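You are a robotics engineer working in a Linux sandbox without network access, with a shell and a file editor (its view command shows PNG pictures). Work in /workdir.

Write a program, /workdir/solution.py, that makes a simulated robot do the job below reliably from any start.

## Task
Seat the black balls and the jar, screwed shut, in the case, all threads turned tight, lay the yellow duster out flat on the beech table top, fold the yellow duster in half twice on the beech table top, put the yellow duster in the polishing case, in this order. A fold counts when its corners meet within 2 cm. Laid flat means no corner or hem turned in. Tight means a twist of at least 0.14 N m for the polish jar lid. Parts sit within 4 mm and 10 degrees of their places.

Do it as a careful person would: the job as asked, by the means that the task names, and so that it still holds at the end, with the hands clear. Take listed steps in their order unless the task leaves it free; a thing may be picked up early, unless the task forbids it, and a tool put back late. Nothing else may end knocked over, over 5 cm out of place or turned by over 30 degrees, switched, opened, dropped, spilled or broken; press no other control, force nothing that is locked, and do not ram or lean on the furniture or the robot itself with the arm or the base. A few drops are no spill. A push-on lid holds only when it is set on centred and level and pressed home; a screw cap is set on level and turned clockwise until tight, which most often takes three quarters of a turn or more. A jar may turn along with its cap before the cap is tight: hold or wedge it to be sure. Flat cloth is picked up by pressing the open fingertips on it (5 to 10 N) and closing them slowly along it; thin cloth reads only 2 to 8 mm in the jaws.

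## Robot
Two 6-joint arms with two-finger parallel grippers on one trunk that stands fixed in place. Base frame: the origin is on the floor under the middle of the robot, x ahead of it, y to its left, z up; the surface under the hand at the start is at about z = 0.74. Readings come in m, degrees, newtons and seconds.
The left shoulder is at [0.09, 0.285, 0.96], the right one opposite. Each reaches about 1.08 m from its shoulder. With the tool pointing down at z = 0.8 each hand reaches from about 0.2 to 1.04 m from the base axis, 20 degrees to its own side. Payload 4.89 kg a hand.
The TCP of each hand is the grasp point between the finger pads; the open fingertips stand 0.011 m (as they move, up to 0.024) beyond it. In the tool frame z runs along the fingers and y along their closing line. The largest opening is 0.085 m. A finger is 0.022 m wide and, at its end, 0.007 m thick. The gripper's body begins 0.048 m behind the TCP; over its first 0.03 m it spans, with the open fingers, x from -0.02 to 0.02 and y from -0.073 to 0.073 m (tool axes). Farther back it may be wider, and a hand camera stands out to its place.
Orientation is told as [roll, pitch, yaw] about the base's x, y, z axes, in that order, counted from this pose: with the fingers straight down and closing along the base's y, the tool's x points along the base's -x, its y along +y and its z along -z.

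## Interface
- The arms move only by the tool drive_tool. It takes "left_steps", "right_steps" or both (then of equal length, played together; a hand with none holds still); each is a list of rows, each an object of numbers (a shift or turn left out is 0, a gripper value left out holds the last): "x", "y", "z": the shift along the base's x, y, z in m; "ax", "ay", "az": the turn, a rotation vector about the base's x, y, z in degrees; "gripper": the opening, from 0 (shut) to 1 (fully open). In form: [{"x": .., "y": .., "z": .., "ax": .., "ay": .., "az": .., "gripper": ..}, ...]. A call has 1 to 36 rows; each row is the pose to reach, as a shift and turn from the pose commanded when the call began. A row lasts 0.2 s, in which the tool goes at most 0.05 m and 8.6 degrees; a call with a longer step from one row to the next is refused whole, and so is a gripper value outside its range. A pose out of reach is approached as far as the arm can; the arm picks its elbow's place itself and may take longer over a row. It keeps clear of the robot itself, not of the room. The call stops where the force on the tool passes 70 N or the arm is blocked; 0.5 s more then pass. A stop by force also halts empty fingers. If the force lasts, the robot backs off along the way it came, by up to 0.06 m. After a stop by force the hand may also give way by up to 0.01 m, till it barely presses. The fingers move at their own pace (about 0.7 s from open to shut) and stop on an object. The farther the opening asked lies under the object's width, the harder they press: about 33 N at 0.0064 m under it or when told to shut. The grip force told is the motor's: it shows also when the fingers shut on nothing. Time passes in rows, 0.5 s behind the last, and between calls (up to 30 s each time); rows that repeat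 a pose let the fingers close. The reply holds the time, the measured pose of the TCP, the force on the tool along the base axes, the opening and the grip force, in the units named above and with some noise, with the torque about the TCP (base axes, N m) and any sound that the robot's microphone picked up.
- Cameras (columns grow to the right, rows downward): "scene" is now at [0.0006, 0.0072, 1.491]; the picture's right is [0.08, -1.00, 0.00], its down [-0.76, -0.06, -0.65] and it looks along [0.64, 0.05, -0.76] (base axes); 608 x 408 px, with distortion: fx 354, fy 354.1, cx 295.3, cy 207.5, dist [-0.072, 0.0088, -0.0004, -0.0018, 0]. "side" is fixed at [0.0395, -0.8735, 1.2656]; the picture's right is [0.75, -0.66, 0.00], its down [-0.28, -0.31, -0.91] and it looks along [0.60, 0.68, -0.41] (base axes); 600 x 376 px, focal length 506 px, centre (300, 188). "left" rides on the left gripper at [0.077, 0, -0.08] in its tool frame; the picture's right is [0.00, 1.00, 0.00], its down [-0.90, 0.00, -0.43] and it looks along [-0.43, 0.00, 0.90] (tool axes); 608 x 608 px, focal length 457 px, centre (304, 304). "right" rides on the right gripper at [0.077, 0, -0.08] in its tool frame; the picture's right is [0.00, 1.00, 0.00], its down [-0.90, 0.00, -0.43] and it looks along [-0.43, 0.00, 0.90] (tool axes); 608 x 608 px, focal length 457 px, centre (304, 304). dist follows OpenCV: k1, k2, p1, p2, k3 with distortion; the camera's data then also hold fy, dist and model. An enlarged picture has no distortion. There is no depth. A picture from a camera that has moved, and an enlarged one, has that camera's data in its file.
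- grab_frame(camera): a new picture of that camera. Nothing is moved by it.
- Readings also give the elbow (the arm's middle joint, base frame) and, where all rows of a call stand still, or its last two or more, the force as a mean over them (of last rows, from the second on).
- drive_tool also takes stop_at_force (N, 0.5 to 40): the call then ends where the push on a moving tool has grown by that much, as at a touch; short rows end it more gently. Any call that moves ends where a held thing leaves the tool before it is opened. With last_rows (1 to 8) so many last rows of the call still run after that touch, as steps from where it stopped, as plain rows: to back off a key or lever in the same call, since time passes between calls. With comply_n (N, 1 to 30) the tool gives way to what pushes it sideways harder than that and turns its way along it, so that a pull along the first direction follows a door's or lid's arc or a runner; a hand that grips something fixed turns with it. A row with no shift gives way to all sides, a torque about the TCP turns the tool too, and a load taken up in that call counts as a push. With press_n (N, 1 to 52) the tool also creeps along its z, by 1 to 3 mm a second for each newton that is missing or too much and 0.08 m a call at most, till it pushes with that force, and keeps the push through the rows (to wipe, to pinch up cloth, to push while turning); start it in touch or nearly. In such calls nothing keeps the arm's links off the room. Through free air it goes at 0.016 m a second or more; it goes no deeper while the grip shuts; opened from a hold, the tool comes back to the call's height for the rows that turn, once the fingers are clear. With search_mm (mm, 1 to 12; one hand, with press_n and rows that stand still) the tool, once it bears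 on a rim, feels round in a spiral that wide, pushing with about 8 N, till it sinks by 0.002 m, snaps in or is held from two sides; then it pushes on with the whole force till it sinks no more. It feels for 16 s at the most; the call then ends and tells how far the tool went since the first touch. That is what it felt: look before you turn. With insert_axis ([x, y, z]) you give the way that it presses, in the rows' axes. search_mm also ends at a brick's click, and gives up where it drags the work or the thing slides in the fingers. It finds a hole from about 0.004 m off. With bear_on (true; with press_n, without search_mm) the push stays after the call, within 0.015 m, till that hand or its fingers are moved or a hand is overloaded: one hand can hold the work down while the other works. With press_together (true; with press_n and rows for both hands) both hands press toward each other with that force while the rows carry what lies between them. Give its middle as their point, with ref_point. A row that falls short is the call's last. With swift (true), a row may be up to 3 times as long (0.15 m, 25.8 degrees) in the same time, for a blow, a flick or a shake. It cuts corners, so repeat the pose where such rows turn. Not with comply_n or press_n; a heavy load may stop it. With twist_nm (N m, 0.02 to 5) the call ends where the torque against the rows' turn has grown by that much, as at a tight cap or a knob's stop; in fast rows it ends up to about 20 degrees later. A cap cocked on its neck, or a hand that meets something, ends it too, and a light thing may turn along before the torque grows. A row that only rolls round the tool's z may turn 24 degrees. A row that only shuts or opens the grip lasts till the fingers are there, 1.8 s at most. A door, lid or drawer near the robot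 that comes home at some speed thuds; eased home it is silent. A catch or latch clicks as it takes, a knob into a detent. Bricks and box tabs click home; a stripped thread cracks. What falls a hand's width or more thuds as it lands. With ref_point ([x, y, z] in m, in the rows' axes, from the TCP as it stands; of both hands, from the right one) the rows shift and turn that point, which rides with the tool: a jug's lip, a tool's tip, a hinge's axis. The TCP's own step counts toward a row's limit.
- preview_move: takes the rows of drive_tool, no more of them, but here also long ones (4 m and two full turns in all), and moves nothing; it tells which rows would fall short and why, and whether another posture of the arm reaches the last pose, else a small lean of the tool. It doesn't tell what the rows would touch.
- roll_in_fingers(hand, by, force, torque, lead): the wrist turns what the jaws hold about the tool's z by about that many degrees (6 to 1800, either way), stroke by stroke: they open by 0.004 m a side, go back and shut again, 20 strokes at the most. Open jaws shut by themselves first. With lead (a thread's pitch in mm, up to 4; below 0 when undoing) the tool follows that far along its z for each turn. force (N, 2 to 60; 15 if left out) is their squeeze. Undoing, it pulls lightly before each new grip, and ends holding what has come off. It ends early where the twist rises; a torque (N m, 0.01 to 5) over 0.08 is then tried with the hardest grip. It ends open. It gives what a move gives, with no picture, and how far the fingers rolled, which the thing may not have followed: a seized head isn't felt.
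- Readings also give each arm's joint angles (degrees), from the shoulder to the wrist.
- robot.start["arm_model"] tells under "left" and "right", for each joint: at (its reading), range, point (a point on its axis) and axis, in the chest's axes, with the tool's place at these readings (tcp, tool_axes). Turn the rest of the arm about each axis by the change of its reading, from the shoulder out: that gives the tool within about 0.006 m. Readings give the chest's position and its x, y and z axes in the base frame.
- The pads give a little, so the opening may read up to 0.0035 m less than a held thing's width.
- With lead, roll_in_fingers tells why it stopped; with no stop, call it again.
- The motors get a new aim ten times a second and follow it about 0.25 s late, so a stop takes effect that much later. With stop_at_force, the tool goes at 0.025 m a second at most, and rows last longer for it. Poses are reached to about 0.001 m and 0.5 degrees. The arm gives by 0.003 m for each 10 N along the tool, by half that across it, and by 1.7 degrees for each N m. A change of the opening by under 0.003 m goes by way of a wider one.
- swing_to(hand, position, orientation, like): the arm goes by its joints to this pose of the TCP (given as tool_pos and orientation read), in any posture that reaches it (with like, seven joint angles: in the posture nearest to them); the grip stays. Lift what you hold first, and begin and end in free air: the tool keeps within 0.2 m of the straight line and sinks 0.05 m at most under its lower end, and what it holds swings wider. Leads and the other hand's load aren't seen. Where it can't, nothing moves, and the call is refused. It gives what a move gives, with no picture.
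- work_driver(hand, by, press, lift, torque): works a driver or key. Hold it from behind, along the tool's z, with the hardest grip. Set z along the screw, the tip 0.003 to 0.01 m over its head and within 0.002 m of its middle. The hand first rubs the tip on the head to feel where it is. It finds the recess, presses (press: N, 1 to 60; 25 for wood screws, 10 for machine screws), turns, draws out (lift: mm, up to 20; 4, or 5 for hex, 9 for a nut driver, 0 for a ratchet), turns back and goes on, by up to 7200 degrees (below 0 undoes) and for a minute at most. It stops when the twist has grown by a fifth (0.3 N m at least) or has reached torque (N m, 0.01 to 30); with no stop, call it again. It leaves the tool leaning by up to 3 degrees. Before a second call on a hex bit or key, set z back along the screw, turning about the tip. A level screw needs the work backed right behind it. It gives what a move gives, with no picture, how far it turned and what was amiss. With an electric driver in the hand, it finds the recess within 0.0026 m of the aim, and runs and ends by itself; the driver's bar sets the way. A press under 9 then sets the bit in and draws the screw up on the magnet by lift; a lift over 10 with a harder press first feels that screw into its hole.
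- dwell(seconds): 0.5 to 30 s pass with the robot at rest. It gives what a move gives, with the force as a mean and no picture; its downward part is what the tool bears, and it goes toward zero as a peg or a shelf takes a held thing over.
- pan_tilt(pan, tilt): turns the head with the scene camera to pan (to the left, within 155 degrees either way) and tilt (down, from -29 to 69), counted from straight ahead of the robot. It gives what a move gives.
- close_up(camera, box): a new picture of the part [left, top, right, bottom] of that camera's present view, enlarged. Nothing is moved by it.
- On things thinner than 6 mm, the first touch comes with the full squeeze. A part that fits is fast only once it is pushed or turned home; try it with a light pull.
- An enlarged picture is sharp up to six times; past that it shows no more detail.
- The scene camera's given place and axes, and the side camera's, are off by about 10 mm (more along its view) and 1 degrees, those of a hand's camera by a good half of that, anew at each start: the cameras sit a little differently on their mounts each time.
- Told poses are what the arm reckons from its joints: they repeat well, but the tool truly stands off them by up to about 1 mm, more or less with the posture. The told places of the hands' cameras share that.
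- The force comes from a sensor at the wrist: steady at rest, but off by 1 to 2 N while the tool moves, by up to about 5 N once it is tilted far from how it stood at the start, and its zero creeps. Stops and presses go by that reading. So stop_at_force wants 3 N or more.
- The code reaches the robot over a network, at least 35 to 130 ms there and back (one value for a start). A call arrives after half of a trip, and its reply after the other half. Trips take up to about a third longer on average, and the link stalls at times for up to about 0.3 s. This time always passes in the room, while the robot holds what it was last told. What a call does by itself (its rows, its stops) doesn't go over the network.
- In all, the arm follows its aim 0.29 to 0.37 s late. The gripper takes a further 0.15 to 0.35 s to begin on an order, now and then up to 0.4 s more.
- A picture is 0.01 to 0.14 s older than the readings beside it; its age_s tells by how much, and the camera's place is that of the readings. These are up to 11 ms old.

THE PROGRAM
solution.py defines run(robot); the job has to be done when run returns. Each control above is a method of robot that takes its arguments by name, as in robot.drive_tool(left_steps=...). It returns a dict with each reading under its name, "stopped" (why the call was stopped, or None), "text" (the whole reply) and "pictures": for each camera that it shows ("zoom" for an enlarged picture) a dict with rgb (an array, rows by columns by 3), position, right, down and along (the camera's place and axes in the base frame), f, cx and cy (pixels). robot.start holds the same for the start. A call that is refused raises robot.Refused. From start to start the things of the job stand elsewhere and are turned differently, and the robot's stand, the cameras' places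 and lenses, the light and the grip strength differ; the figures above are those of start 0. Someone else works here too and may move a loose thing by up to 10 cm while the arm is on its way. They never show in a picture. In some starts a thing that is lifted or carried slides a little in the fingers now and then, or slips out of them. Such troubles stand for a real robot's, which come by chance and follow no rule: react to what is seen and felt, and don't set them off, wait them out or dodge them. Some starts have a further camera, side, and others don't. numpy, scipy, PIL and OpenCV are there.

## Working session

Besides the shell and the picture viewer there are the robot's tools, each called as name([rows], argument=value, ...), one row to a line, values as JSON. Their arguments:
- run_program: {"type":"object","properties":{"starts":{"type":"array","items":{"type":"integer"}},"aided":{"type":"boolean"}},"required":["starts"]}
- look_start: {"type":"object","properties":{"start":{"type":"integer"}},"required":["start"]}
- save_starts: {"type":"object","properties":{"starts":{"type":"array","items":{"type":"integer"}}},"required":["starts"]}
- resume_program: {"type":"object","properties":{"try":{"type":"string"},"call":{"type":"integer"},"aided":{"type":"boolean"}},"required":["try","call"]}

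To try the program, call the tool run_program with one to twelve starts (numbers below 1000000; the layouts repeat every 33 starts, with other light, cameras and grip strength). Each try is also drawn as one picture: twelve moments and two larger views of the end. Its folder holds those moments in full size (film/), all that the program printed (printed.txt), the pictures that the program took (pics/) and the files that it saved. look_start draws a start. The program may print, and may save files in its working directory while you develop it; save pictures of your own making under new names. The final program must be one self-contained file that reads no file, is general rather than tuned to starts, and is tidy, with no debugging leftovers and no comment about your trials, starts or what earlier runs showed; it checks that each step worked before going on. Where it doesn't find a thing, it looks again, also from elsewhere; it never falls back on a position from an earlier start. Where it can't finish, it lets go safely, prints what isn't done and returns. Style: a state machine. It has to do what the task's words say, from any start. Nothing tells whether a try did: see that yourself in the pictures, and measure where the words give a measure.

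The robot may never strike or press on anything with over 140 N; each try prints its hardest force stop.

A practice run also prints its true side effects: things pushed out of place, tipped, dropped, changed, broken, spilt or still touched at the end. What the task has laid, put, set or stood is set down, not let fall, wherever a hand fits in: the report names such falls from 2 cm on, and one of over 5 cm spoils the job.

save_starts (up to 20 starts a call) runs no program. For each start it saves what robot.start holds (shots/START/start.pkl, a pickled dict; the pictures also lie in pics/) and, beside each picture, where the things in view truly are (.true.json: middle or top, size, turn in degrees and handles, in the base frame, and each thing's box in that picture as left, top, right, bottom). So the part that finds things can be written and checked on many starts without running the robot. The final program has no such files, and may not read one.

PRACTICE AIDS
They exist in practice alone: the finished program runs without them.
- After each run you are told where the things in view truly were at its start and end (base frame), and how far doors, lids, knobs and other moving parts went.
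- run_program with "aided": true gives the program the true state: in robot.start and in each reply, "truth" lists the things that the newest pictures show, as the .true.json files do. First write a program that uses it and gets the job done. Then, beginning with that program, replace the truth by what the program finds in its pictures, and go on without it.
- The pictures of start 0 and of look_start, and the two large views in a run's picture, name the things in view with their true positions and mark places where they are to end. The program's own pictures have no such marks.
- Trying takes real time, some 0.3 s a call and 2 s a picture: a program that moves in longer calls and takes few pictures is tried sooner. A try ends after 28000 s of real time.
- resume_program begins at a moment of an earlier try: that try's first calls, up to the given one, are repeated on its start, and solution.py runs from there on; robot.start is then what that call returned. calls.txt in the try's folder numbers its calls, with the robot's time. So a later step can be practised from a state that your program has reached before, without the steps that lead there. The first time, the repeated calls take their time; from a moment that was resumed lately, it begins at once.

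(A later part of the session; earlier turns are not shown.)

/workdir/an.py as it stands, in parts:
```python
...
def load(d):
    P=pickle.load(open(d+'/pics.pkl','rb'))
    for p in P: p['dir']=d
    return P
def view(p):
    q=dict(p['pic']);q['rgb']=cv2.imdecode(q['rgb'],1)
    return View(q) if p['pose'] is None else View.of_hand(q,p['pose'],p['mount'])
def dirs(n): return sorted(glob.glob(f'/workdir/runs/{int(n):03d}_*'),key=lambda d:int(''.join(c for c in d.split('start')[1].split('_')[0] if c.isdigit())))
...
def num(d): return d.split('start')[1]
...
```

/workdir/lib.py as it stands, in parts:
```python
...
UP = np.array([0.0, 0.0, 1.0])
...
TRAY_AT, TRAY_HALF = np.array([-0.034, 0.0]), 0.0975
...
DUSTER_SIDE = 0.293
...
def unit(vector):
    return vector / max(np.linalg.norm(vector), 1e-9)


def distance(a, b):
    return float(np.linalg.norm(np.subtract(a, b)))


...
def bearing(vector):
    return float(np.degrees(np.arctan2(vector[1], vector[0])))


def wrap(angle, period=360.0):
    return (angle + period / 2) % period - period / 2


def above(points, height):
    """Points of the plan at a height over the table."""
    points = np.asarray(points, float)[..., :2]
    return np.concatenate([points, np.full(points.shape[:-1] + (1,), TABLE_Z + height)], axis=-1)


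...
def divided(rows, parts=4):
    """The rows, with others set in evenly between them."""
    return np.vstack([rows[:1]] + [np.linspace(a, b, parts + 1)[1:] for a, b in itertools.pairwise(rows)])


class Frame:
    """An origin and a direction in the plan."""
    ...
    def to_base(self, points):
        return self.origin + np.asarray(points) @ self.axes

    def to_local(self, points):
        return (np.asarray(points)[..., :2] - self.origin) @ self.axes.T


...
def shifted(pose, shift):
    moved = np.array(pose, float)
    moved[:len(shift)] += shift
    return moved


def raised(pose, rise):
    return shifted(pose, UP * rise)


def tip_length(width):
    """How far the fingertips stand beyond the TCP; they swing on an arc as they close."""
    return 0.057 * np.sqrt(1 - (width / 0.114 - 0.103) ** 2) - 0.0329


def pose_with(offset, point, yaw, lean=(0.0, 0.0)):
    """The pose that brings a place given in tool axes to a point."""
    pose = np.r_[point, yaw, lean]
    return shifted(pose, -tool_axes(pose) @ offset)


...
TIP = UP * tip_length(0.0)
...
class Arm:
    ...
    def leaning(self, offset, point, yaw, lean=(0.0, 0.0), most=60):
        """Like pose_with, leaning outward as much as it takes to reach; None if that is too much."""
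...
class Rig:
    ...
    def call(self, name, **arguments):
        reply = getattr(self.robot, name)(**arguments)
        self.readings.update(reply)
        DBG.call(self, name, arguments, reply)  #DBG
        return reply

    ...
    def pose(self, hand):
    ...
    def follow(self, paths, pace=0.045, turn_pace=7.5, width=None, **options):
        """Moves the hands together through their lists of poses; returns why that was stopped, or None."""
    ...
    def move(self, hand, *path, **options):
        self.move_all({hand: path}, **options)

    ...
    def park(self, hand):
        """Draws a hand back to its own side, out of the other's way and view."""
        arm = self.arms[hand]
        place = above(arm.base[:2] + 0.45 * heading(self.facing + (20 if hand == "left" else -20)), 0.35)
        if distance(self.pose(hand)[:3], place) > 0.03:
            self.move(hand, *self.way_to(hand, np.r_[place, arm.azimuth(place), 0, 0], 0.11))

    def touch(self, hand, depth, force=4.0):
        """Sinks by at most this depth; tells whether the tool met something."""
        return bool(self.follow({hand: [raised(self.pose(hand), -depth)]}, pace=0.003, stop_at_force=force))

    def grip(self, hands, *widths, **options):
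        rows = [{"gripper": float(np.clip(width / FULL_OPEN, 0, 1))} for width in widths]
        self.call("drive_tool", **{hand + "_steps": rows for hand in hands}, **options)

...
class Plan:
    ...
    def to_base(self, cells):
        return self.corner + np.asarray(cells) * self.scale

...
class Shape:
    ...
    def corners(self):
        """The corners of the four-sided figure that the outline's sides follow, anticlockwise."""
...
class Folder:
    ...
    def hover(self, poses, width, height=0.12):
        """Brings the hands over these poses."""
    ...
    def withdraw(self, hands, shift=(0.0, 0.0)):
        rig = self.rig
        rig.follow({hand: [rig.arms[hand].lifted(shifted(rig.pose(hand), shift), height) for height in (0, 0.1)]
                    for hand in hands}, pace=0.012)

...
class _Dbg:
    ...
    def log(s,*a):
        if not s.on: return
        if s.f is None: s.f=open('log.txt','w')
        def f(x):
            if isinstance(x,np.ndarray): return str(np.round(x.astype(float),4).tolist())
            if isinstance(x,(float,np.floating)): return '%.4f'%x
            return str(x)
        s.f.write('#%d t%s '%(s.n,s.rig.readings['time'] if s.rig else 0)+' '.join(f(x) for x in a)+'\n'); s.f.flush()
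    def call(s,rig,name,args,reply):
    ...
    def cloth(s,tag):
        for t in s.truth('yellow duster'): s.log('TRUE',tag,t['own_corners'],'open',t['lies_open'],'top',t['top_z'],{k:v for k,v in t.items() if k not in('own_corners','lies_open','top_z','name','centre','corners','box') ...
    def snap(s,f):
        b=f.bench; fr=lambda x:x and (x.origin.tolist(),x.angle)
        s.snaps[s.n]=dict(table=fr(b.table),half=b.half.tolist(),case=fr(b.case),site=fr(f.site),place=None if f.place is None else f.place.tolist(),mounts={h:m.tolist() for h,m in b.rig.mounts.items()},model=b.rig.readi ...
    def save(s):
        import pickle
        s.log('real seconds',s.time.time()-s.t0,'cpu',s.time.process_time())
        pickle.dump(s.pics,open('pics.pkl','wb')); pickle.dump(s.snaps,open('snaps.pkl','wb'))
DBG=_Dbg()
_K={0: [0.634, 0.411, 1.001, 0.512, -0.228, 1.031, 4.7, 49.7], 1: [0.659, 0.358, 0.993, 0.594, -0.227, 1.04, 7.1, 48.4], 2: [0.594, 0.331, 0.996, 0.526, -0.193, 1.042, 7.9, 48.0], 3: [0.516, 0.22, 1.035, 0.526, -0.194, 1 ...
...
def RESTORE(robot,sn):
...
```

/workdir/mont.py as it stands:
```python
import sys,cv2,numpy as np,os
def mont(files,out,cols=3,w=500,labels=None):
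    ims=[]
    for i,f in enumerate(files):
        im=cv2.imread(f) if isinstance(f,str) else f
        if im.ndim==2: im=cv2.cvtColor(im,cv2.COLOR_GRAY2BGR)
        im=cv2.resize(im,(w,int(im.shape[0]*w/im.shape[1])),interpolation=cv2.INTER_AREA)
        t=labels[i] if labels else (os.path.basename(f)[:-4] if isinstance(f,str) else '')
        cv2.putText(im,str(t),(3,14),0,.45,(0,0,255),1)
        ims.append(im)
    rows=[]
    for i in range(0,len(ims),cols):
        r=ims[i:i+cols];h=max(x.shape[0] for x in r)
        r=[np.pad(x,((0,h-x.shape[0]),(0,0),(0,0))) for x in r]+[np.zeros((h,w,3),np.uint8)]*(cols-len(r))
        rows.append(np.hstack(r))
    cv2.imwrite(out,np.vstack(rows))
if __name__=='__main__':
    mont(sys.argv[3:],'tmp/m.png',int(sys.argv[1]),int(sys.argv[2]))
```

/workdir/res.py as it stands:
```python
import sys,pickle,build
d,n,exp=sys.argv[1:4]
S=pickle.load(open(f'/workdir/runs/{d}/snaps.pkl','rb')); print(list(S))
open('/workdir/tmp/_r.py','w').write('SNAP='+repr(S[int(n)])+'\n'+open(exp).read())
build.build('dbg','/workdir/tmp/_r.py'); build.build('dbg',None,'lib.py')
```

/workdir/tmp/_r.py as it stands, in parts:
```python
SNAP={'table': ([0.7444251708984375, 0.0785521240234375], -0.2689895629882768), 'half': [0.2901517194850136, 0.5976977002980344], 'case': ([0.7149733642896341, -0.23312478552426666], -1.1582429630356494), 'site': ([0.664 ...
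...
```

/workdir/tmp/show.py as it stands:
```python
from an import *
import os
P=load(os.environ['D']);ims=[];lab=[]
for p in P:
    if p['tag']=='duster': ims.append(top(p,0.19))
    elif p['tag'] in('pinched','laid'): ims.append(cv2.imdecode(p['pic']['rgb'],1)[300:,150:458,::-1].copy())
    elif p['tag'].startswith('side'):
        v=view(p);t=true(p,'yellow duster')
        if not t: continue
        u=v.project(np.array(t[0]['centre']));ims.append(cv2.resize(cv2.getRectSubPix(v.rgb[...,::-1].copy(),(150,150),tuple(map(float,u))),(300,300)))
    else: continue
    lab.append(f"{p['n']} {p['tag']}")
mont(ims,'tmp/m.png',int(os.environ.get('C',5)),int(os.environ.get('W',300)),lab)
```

View /workdir/tmp/m.png

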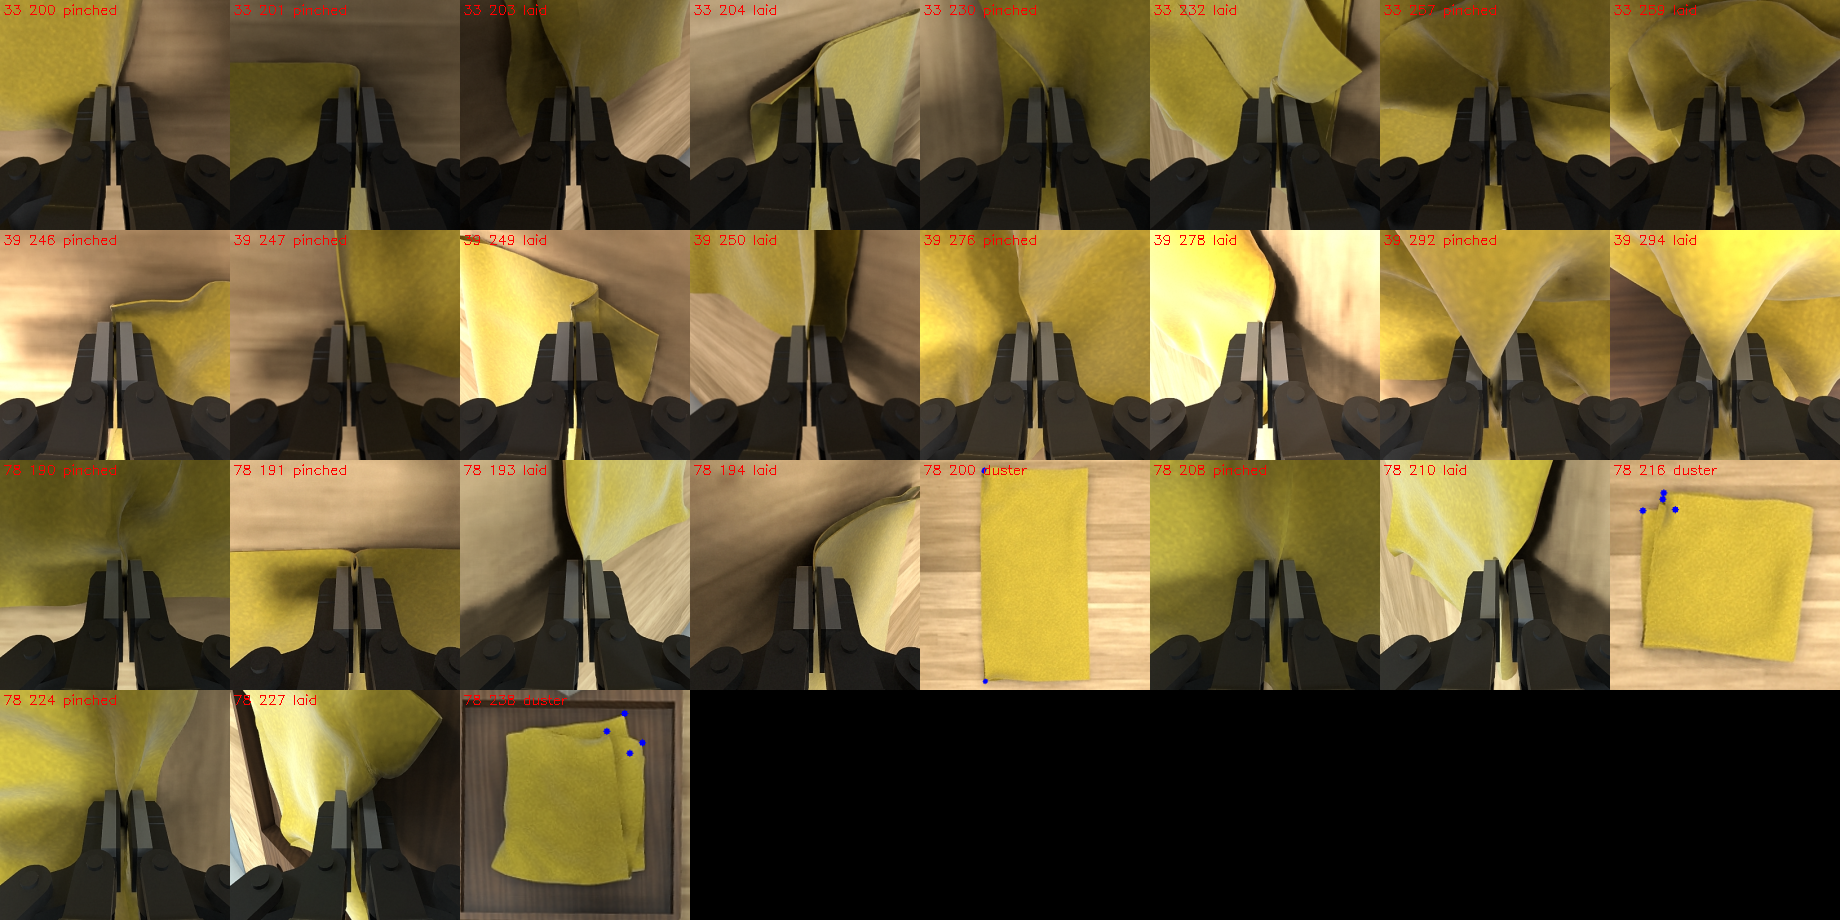

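```bash
cd /workdir; python3 - <<'E'
from an import *
from lib import _K
for d in dirs(18)+dirs(9):
    if not os.path.exists(d+'/snaps.pkl'): continue
    S=pickle.load(open(d+'/snaps.pkl','rb'));s=S[min(S)];T=Frame(*s['table']);k=_K[int(num(d))%33]
    print(num(d),np.round(1000*(T.to_base([-s['half'][0],0])[0]-(k[2]-0.287)),1),round(T.angle,2),end=' | ')
print([t for t in load(d)[12]['truth'] if 'table' in t['name']])
E
cat > exp/e12.py <<'E'
def run(robot):
    rig,b,f=RESTORE(robot,SNAP); T=b.table; X=T.axes[0]; H='right'; edge=-b.half[0]
    def see(t):
        sh=f.see(); DBG.snap(f); return sh
    def side(t): rig.call('grab_frame',camera='scene'); DBG.pics[-1]['tag']='side '+t; DBG.cloth(t)
    def pic(): rig.view(H); DBG.pics[-1]['tag']='pinched'
    def quad(sh): C=sh.corners(); return np.roll(C,-np.argmin(C.sum(1)),0)
    def slide(sh):
        C=quad(sh); near=(C[0]+C[3])/2; ax=unit(C[1]+C[2]-C[0]-C[3]); p=near+0.05*ax
        yaw=bearing(ax); w=0.08; a=pose_with(UP*tip_length(w),above(p,0.002),yaw)
        f.hover({H:a},w); rig.move(H,raised(a,0.02)); rig.touch(H,0.025); rig.call('drive_tool',right_steps=[{'z':0.0}]*4,press_n=5)
        g=rig.pose(H); g[:2]=T.to_base([edge+0.05-0.024,T.to_local(p)[1]]); g[3]=T.angle
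        rig.follow({H:[g]},pace=0.008,press_n=5); f.withdraw([H])
    def clamp(p):
        q=T.to_base([edge-0.004,T.to_local(p)[1]]); yaw=T.angle+90
        def P_(back,z): return pose_with(TIP,above(q-back*X,z),yaw,80*X)
        rig.park('left'); rig.move(H,P_(0.05,0.12),P_(0.05,-0.005),width=0.06); rig.move(H,P_(0,-0.005),pace=0.015); pic()
        for w in(0.04,0.02,0.0): rig.follow({H:[P_(0,0.002)]*2},width=w)
        rig.grip([H],0); pic(); return q,yaw
    def off(way):
        rig.follow({H:[raised(rig.pose(H),0.003)]*3},width=0.016); f.withdraw([H],0.045*way)
    try:
        slide(see('a')); C=quad(see('b')); DBG.log('C',C)
        s=0.6; e=C[0]*(1-s)+C[3]*s; g=C[1]*(1-s)+C[2]*s; way=unit(g-e)
        q,yaw=clamp(e); bite=DUSTER_SIDE-distance(q,g); end=g-bite*way; L=distance(q,end); DBG.log('bite',bite)
        tn=wrap(bearing(C[2]-C[1])-bearing(C[3]-C[0]))
        way_=[rig.arms[H].leaning(TIP,above(q+(end-q)*a,0.012+h*L),yaw+tn*a,t*way) for a,h,t in divided([(0,0,80),(0.04,0.14,60),(0.2,0.32,35),(0.5,0.42,0),(0.8,0.31,-25),(1.02,0.12,-35),(1,0,-35)])]
        rig.move(H,*way_[:13],pace=0.02); side('mid'); rig.move(H,*way_[13:],pace=0.02); side('laid'); pic(); off(way)
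        slide(see('c')); C=quad(see('d')); q,yaw=clamp((C[0]+C[3])/2); DBG.snap(f)
        end=b.case.to_base(TRAY_AT)-0.055*X
        st=[(q,0.01,80),(q+0.01*X,0.05,60),(q+0.05*X,0.16,45),(end+0.10*X,0.16,45),(end+0.1*X,0.125,45),(end+0.06*X,0.09,45),(end+0.015*X,0.04,45),(end,0.016,45)]
        way_=[pose_with(TIP,above(p,h),yaw,t*X) for p,h,t in st]
        rig.move(H,*way_[:3],pace=0.02); side('hang'); pic(); rig.move(H,*way_[3:],pace=0.02); side('laid'); pic(); rig.follow({H:[raised(rig.pose(H),0.003)]*3},width=0.016); rig.move(H,shifted(rig.pose(H),np.r_[-0.03*X,0.02]),pace=0.01)
        f.place=b.case.to_base(TRAY_AT); see('in')
    finally: DBG.save()
E
python3 res.py 018_start78 200 exp/e12.py 2>&1 | tail -3
```

```text
33 -261.0 -0.0 | 34 -253.0 0.0 | 35 -209.2 0.21 | 39 -337.1 -0.21 | 42 -299.8 -0.27 | 78 -272.0 0.0 | 0 -261.0 -0.0 | 1 -253.0 -0.0 | 2 -204.0 0.0 | 3 -195.0 -0.0 | 4 -209.0 -0.0 | 5 -217.0 -0.0 | 6 -333.3 -0.22 | 7 -291.0 -0.0 | 9 -299.7 -0.27 | 12 -268.0 0.0 | 17 -399.0 0.0 | 19 -308.0 -0.0 | [{'name': 'beech table top', 'top': [0.743, 0.03, 0.74], 'size': [1.19, 0.574], 'yaw': 90.0}]
[110, 125, 144, 163, 182, 200, 216, 238]
```

```bash
cd /workdir; python3 - <<'E'
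from an import *
from lib import _K
for d in dirs(18)+dirs(9):
    if not os.path.exists(d+'/snaps.pkl'): continue
    S=pickle.load(open(d+'/snaps.pkl','rb'));s=S[min(S)];T=Frame(*s['table']);k=_K[int(num(d))%33]
    print(num(d),np.round(1000*(T.to_base([-s['half'][0],0])[0]-(k[2]-0.287)),1),round(T.angle,2),end=' | ')
E
```

```text
33 -3.0 -0.0 | 34 -3.0 0.0 | 35 -6.2 0.21 | 39 -3.1 -0.21 | 42 -1.8 -0.27 | 78 -5.0 0.0 | 0 -3.0 -0.0 | 1 -3.0 -0.0 | 2 -1.0 0.0 | 3 -3.0 -0.0 | 4 -5.0 -0.0 | 5 -1.0 -0.0 | 6 0.7 -0.22 | 7 -3.0 -0.0 | 9 -1.7 -0.27 | 12 -1.0 0.0 | 17 1.0 0.0 | 19 -3.0 -0.0 | 
```

```bash
cd /workdir; sed -i 's/edge=-b.half\[0\]$/edge=-b.half[0]+0.005/' exp/e12.py; python3 res.py 018_start78 200 exp/e12.py 2>&1 | tail -3
```

```text
[110, 125, 144, 163, 182, 200, 216, 238]
```

resume_program(try="018_start78", call=200, aided=true)

```text
start 78: the program crashed; ended at 458 s after 21 calls; force stops 0; side effects: none; picture: runs/019_start78/film.png
truly, at the start (base frame, m): polish jar middle [0.708, -0.464, 0.763], turned -115.0 degrees; black ball middle [0.599, -0.207, 0.746], turned -95.0 degrees; black ball middle [0.578, -0.326, 0.751], turned -79.0 degrees; polish jar lid middle [0.672, -0.104, 0.746], turned -151.0 degrees; yellow duster middle [0.776, 0.351, 0.762], its own corners [[0.786, 0.357, 0.74], [0.767, 0.25, 0.742], [0.723, 0.362, 0.765], [0.825, 0.466, 0.741]], 23% lying open; beech table top top [0.793, 0.03, 0.74], turned 90.0 degrees; polishing case top [0.729, -0.285, 0.745], turned -90.0 degrees; ball rest middle [0.571, -0.306, 0.744], turned 23.0 degrees; polishing case middle [0.763, -0.285, 0.75], turned -90.0 degrees
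truly, at the end (base frame, m): polish jar middle [0.856, -0.285, 0.767], turned -92.0 degrees; black ball middle [0.599, -0.207, 0.746], turned -95.0 degrees; black ball middle [0.578, -0.326, 0.751], turned -79.0 degrees; polish jar lid middle [0.856, -0.285, 0.788], turned 105.0 degrees; yellow duster middle [0.628, 0.078, 0.741], its own corners [[0.776, 0.146, 0.741], [0.766, 0.146, 0.754], [0.48, 0.146, 0.74], [0.48, 0.144, 0.74]], 50% lying open; beech table top top [0.793, 0.03, 0.74], turned 90.0 degrees; polishing case top [0.73, -0.285, 0.745], turned -90.0 degrees; ball rest middle [0.571, -0.306, 0.744], turned 23.0 degrees
truly, parts that move: light switch rocker turns from -7 (shut) to 7 (open) degrees: 7 at the start, 7 to 7 on the way, 7 at the end
Traceback (most recent call last):
  File "solution.py", line 1377, in run
    q,yaw=clamp(e); bite=DUSTER_SIDE-distance(q,g); end=g-bite*way; L=distance(q,end); DBG.log('bite',bite)
          ~~~~~^^^
  File "solution.py", line 1369, in clamp
    rig.park('left'); rig.move(H,P_(0.05,0.12),P_(0.05,-0.005),width=0.06); rig.move(H,P_(0,-0.005),pace=0.015); pic()
                      ~~~~~~~~^^^^^^^^^^^^^^^^^^^^^^^^^^^^^^^^^^^^^^^^^^^^
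  File "solution.py", line 288, in move
    self.move_all({hand: path}, **options)
    ~~~~~~~~~~~~~^^^^^^^^^^^^^^^^^^^^^^^^^
  File "solution.py", line 285, in move_all
    raise Setback(f"the {hand} hand fell short of its goal")
<run_path>.Setback: the right hand fell short of its goal
```

```bash
cd /workdir; D=runs/019_start78 C=6 W=280 python3 - < tmp/show.py; grep -E "TRUE|bite|stopped|reach|: 1\}" runs/019_start78/log.txt | cut -c1-260
```

```text
#3 t419.0 TRUE seen [[0.846, 0.146, 0.741], [0.836, 0.146, 0.754], [0.551, 0.144, 0.75], [0.552, 0.143, 0.749]] open 0.4900 top 0.7570 {}
#7 t431.2   . drive_tool {'right_steps': 9, 'stop_at_force': 4.0} r [0.6036, 0.0744, 0.7545] [1.0, -0.2, 0.1] w 0.0804 g 0.9000 F [0.2, 0.0, 1.2] Tz 0.0100 stopped in row 9 (right hand): the force on the tool changed by as much as was asked; the commanded pose
#17 t449.2 TRUE seen [[0.776, 0.146, 0.741], [0.766, 0.146, 0.754], [0.48, 0.146, 0.74], [0.48, 0.144, 0.74]] open 0.5000 top 0.7570 {}
#19 t457.4   . drive_tool {'right_steps': 20} r [0.4325, 0.0391, 0.8812] [80.2, 73.6, 0.2] w 0.0599 g 0.0000 F [0.8, 1.7, -2.9] Tz -0.2700 right hand out of reach, approached as far as the arm can: row 20 (row 20: the arm would meet the robot's body; short by 
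#20 t458.3   . drive_tool {'right_steps': 4} r [0.4328, 0.0388, 0.8812] [80.2, 73.6, 0.2] w 0.0599 g 0.0000 F [0.6, 2.1, -3.1] Tz -0.3200 right hand out of reach, approached as far as the arm can: row 1 (row 1: the arm would meet the robot's body; short by 0.0
```

View /workdir/tmp/m.png

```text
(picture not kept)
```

```bash
cd /workdir; ls runs/019_start78/film | head -20; grep -E "reach" runs/019_start78/log.txt | cut -c1-520
```

```text
00_0s.png
01_24s.png
02_48s.png
03_74s.png
04_97s.png
05_121s.png
06_144s.png
07_183s.png
08_229s.png
09_295s.png
10_377s.png
11_458s.png
#19 t457.4   . drive_tool {'right_steps': 20} r [0.4325, 0.0391, 0.8812] [80.2, 73.6, 0.2] w 0.0599 g 0.0000 F [0.8, 1.7, -2.9] Tz -0.2700 right hand out of reach, approached as far as the arm can: row 20 (row 20: the arm would meet the robot's body; short by 0.019 m and 4.0 degrees)
#20 t458.3   . drive_tool {'right_steps': 4} r [0.4328, 0.0388, 0.8812] [80.2, 73.6, 0.2] w 0.0599 g 0.0000 F [0.6, 2.1, -3.1] Tz -0.3200 right hand out of reach, approached as far as the arm can: row 1 (row 1: the arm would meet the robot's body; short by 0.033 m and 7.0 degrees)
```

View /workdir/runs/019_start78/film.png

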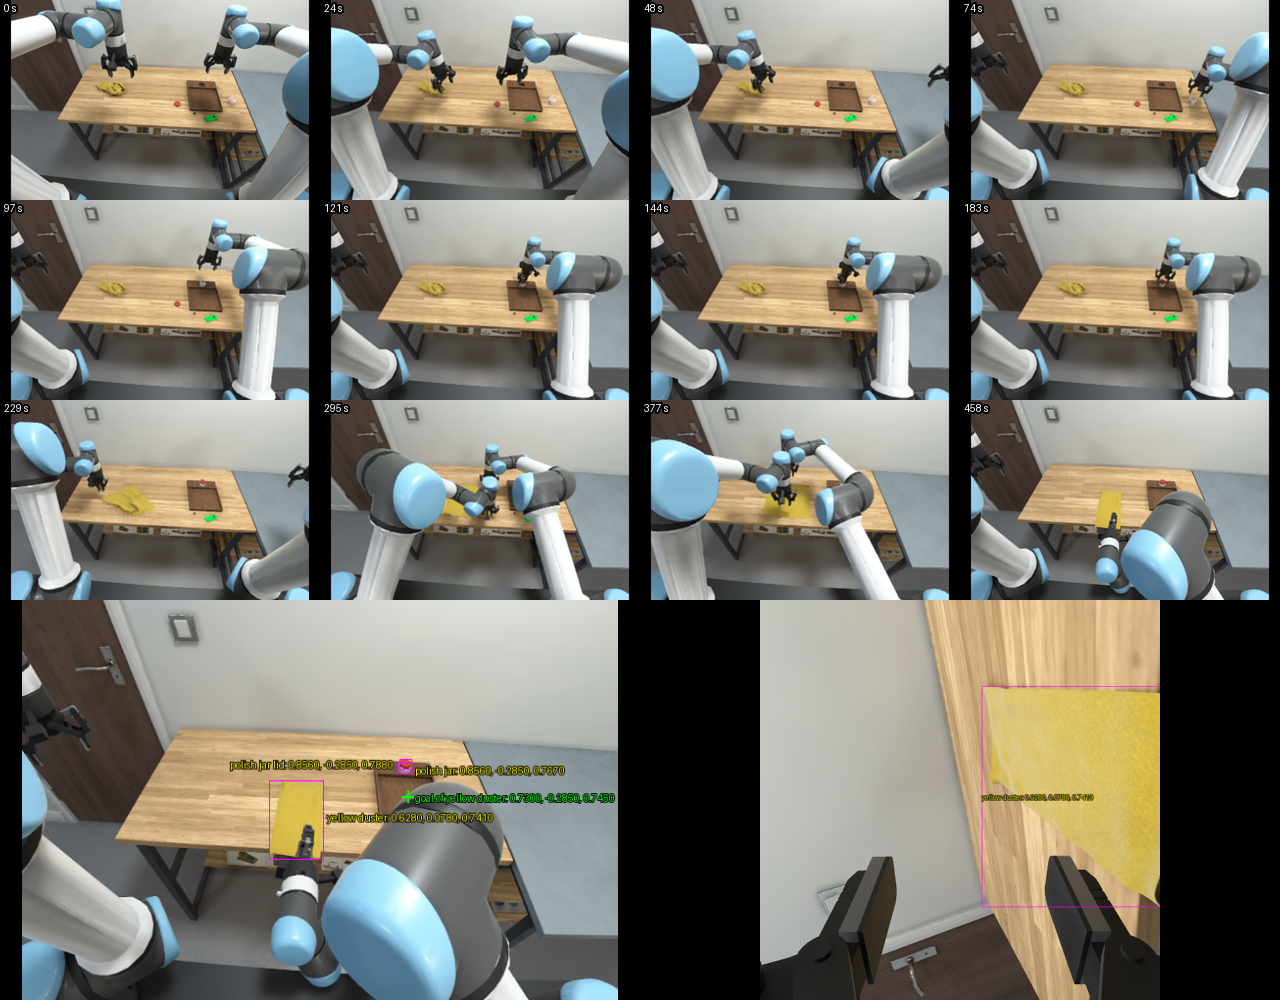

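```bash
cd /workdir; ls; ls src exp tmp | head -100; wc -l src/*.py; cat build.py res.py ed.py
```

```text
an.py
build.py
ed.py
exp
lib.py
mock.py
mont.py
pics
res.py
runs
shots
solution.py
src
start0
tmp
exp:
base0.py
e1.py
e10.py
e11.py
e12.py
e2.py
e3.py
e4.py
e5.py
e6.py
e7.py
e8.py
e9.py

src:
a_core.py
b_view.py
c_find.py
d_parts.py
dbg.py
e_duster.py
f_bench.py
g_parts.py
h_fold.py

tmp:
_r.py
a.py
b.py
c.py
cal.py
cl.py
d.py
g_job_old.py
log.txt
m.png
m0.png
m12.png
m18.png
m2.png
m6.png
show.py
side.py
src_009
t1.py
t2.py
x0.npy
  332 src/a_core.py
  133 src/b_view.py
   62 src/c_find.py
  123 src/d_parts.py
   50 src/dbg.py
   82 src/e_duster.py
   87 src/f_bench.py
  244 src/g_parts.py
  237 src/h_fold.py
 1350 total
import sys,glob
def build(mode='dbg',extra=None,out='solution.py'):
    t=''.join(open(f).read() for f in sorted(glob.glob('/workdir/src/[a-z]_*.py')))
    if mode=='final': t=''.join(l for l in t.splitlines(True) if '#DBG' not in l)
    else: t+=open('/workdir/src/dbg.py').read()
    if extra: t+='\n'+open(extra).read()
    import symtable,builtins
    top=symtable.symtable(t,'s','exec'); known={x.get_name() for x in top.get_symbols() if x.is_assigned() or x.is_imported() or x.is_namespace()}|set(dir(builtins))
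    def walk(tb):
        for x in tb.get_symbols():
            if x.is_global() and x.is_referenced() and x.get_name() not in known: print('UNDEFINED',x.get_name(),'in',tb.get_name())
        for c in tb.get_children(): walk(c)
    walk(top)
    open('/workdir/'+out,'w').write(t)
if __name__=='__main__':
    build(*sys.argv[1:]); build('dbg',None,'lib.py')
import sys,pickle,build
d,n,exp=sys.argv[1:4]
S=pickle.load(open(f'/workdir/runs/{d}/snaps.pkl','rb')); print(list(S))
open('/workdir/tmp/_r.py','w').write('SNAP='+repr(S[int(n)])+'\n'+open(exp).read())
build.build('dbg','/workdir/tmp/_r.py'); build.build('dbg',None,'lib.py')
import re
def sub(f,a,b):
    f='/workdir/src/'+f; s=open(f).read(); assert a in s,(f,a); open(f,'w').write(s.replace(a,b))
def fn(f,name,new):
    f='/workdir/src/'+f; s=open(f).read()
    m=re.search(r'^( *)(@\w+\n *)?def '+name+r'\(',s,re.M); ind=m.group(1)
    e=re.compile(r'\n+(?= {0,%d}[^ \n])'%len(ind)).search(s,m.end())
    t=s[:m.start()]+new.strip('\n')+(s[e.start():] if e else '\n') if new else (s[:m.start()]+s[e.end():] if e else s[:m.start()].rstrip()+'\n')
    open(f,'w').write(t)
```

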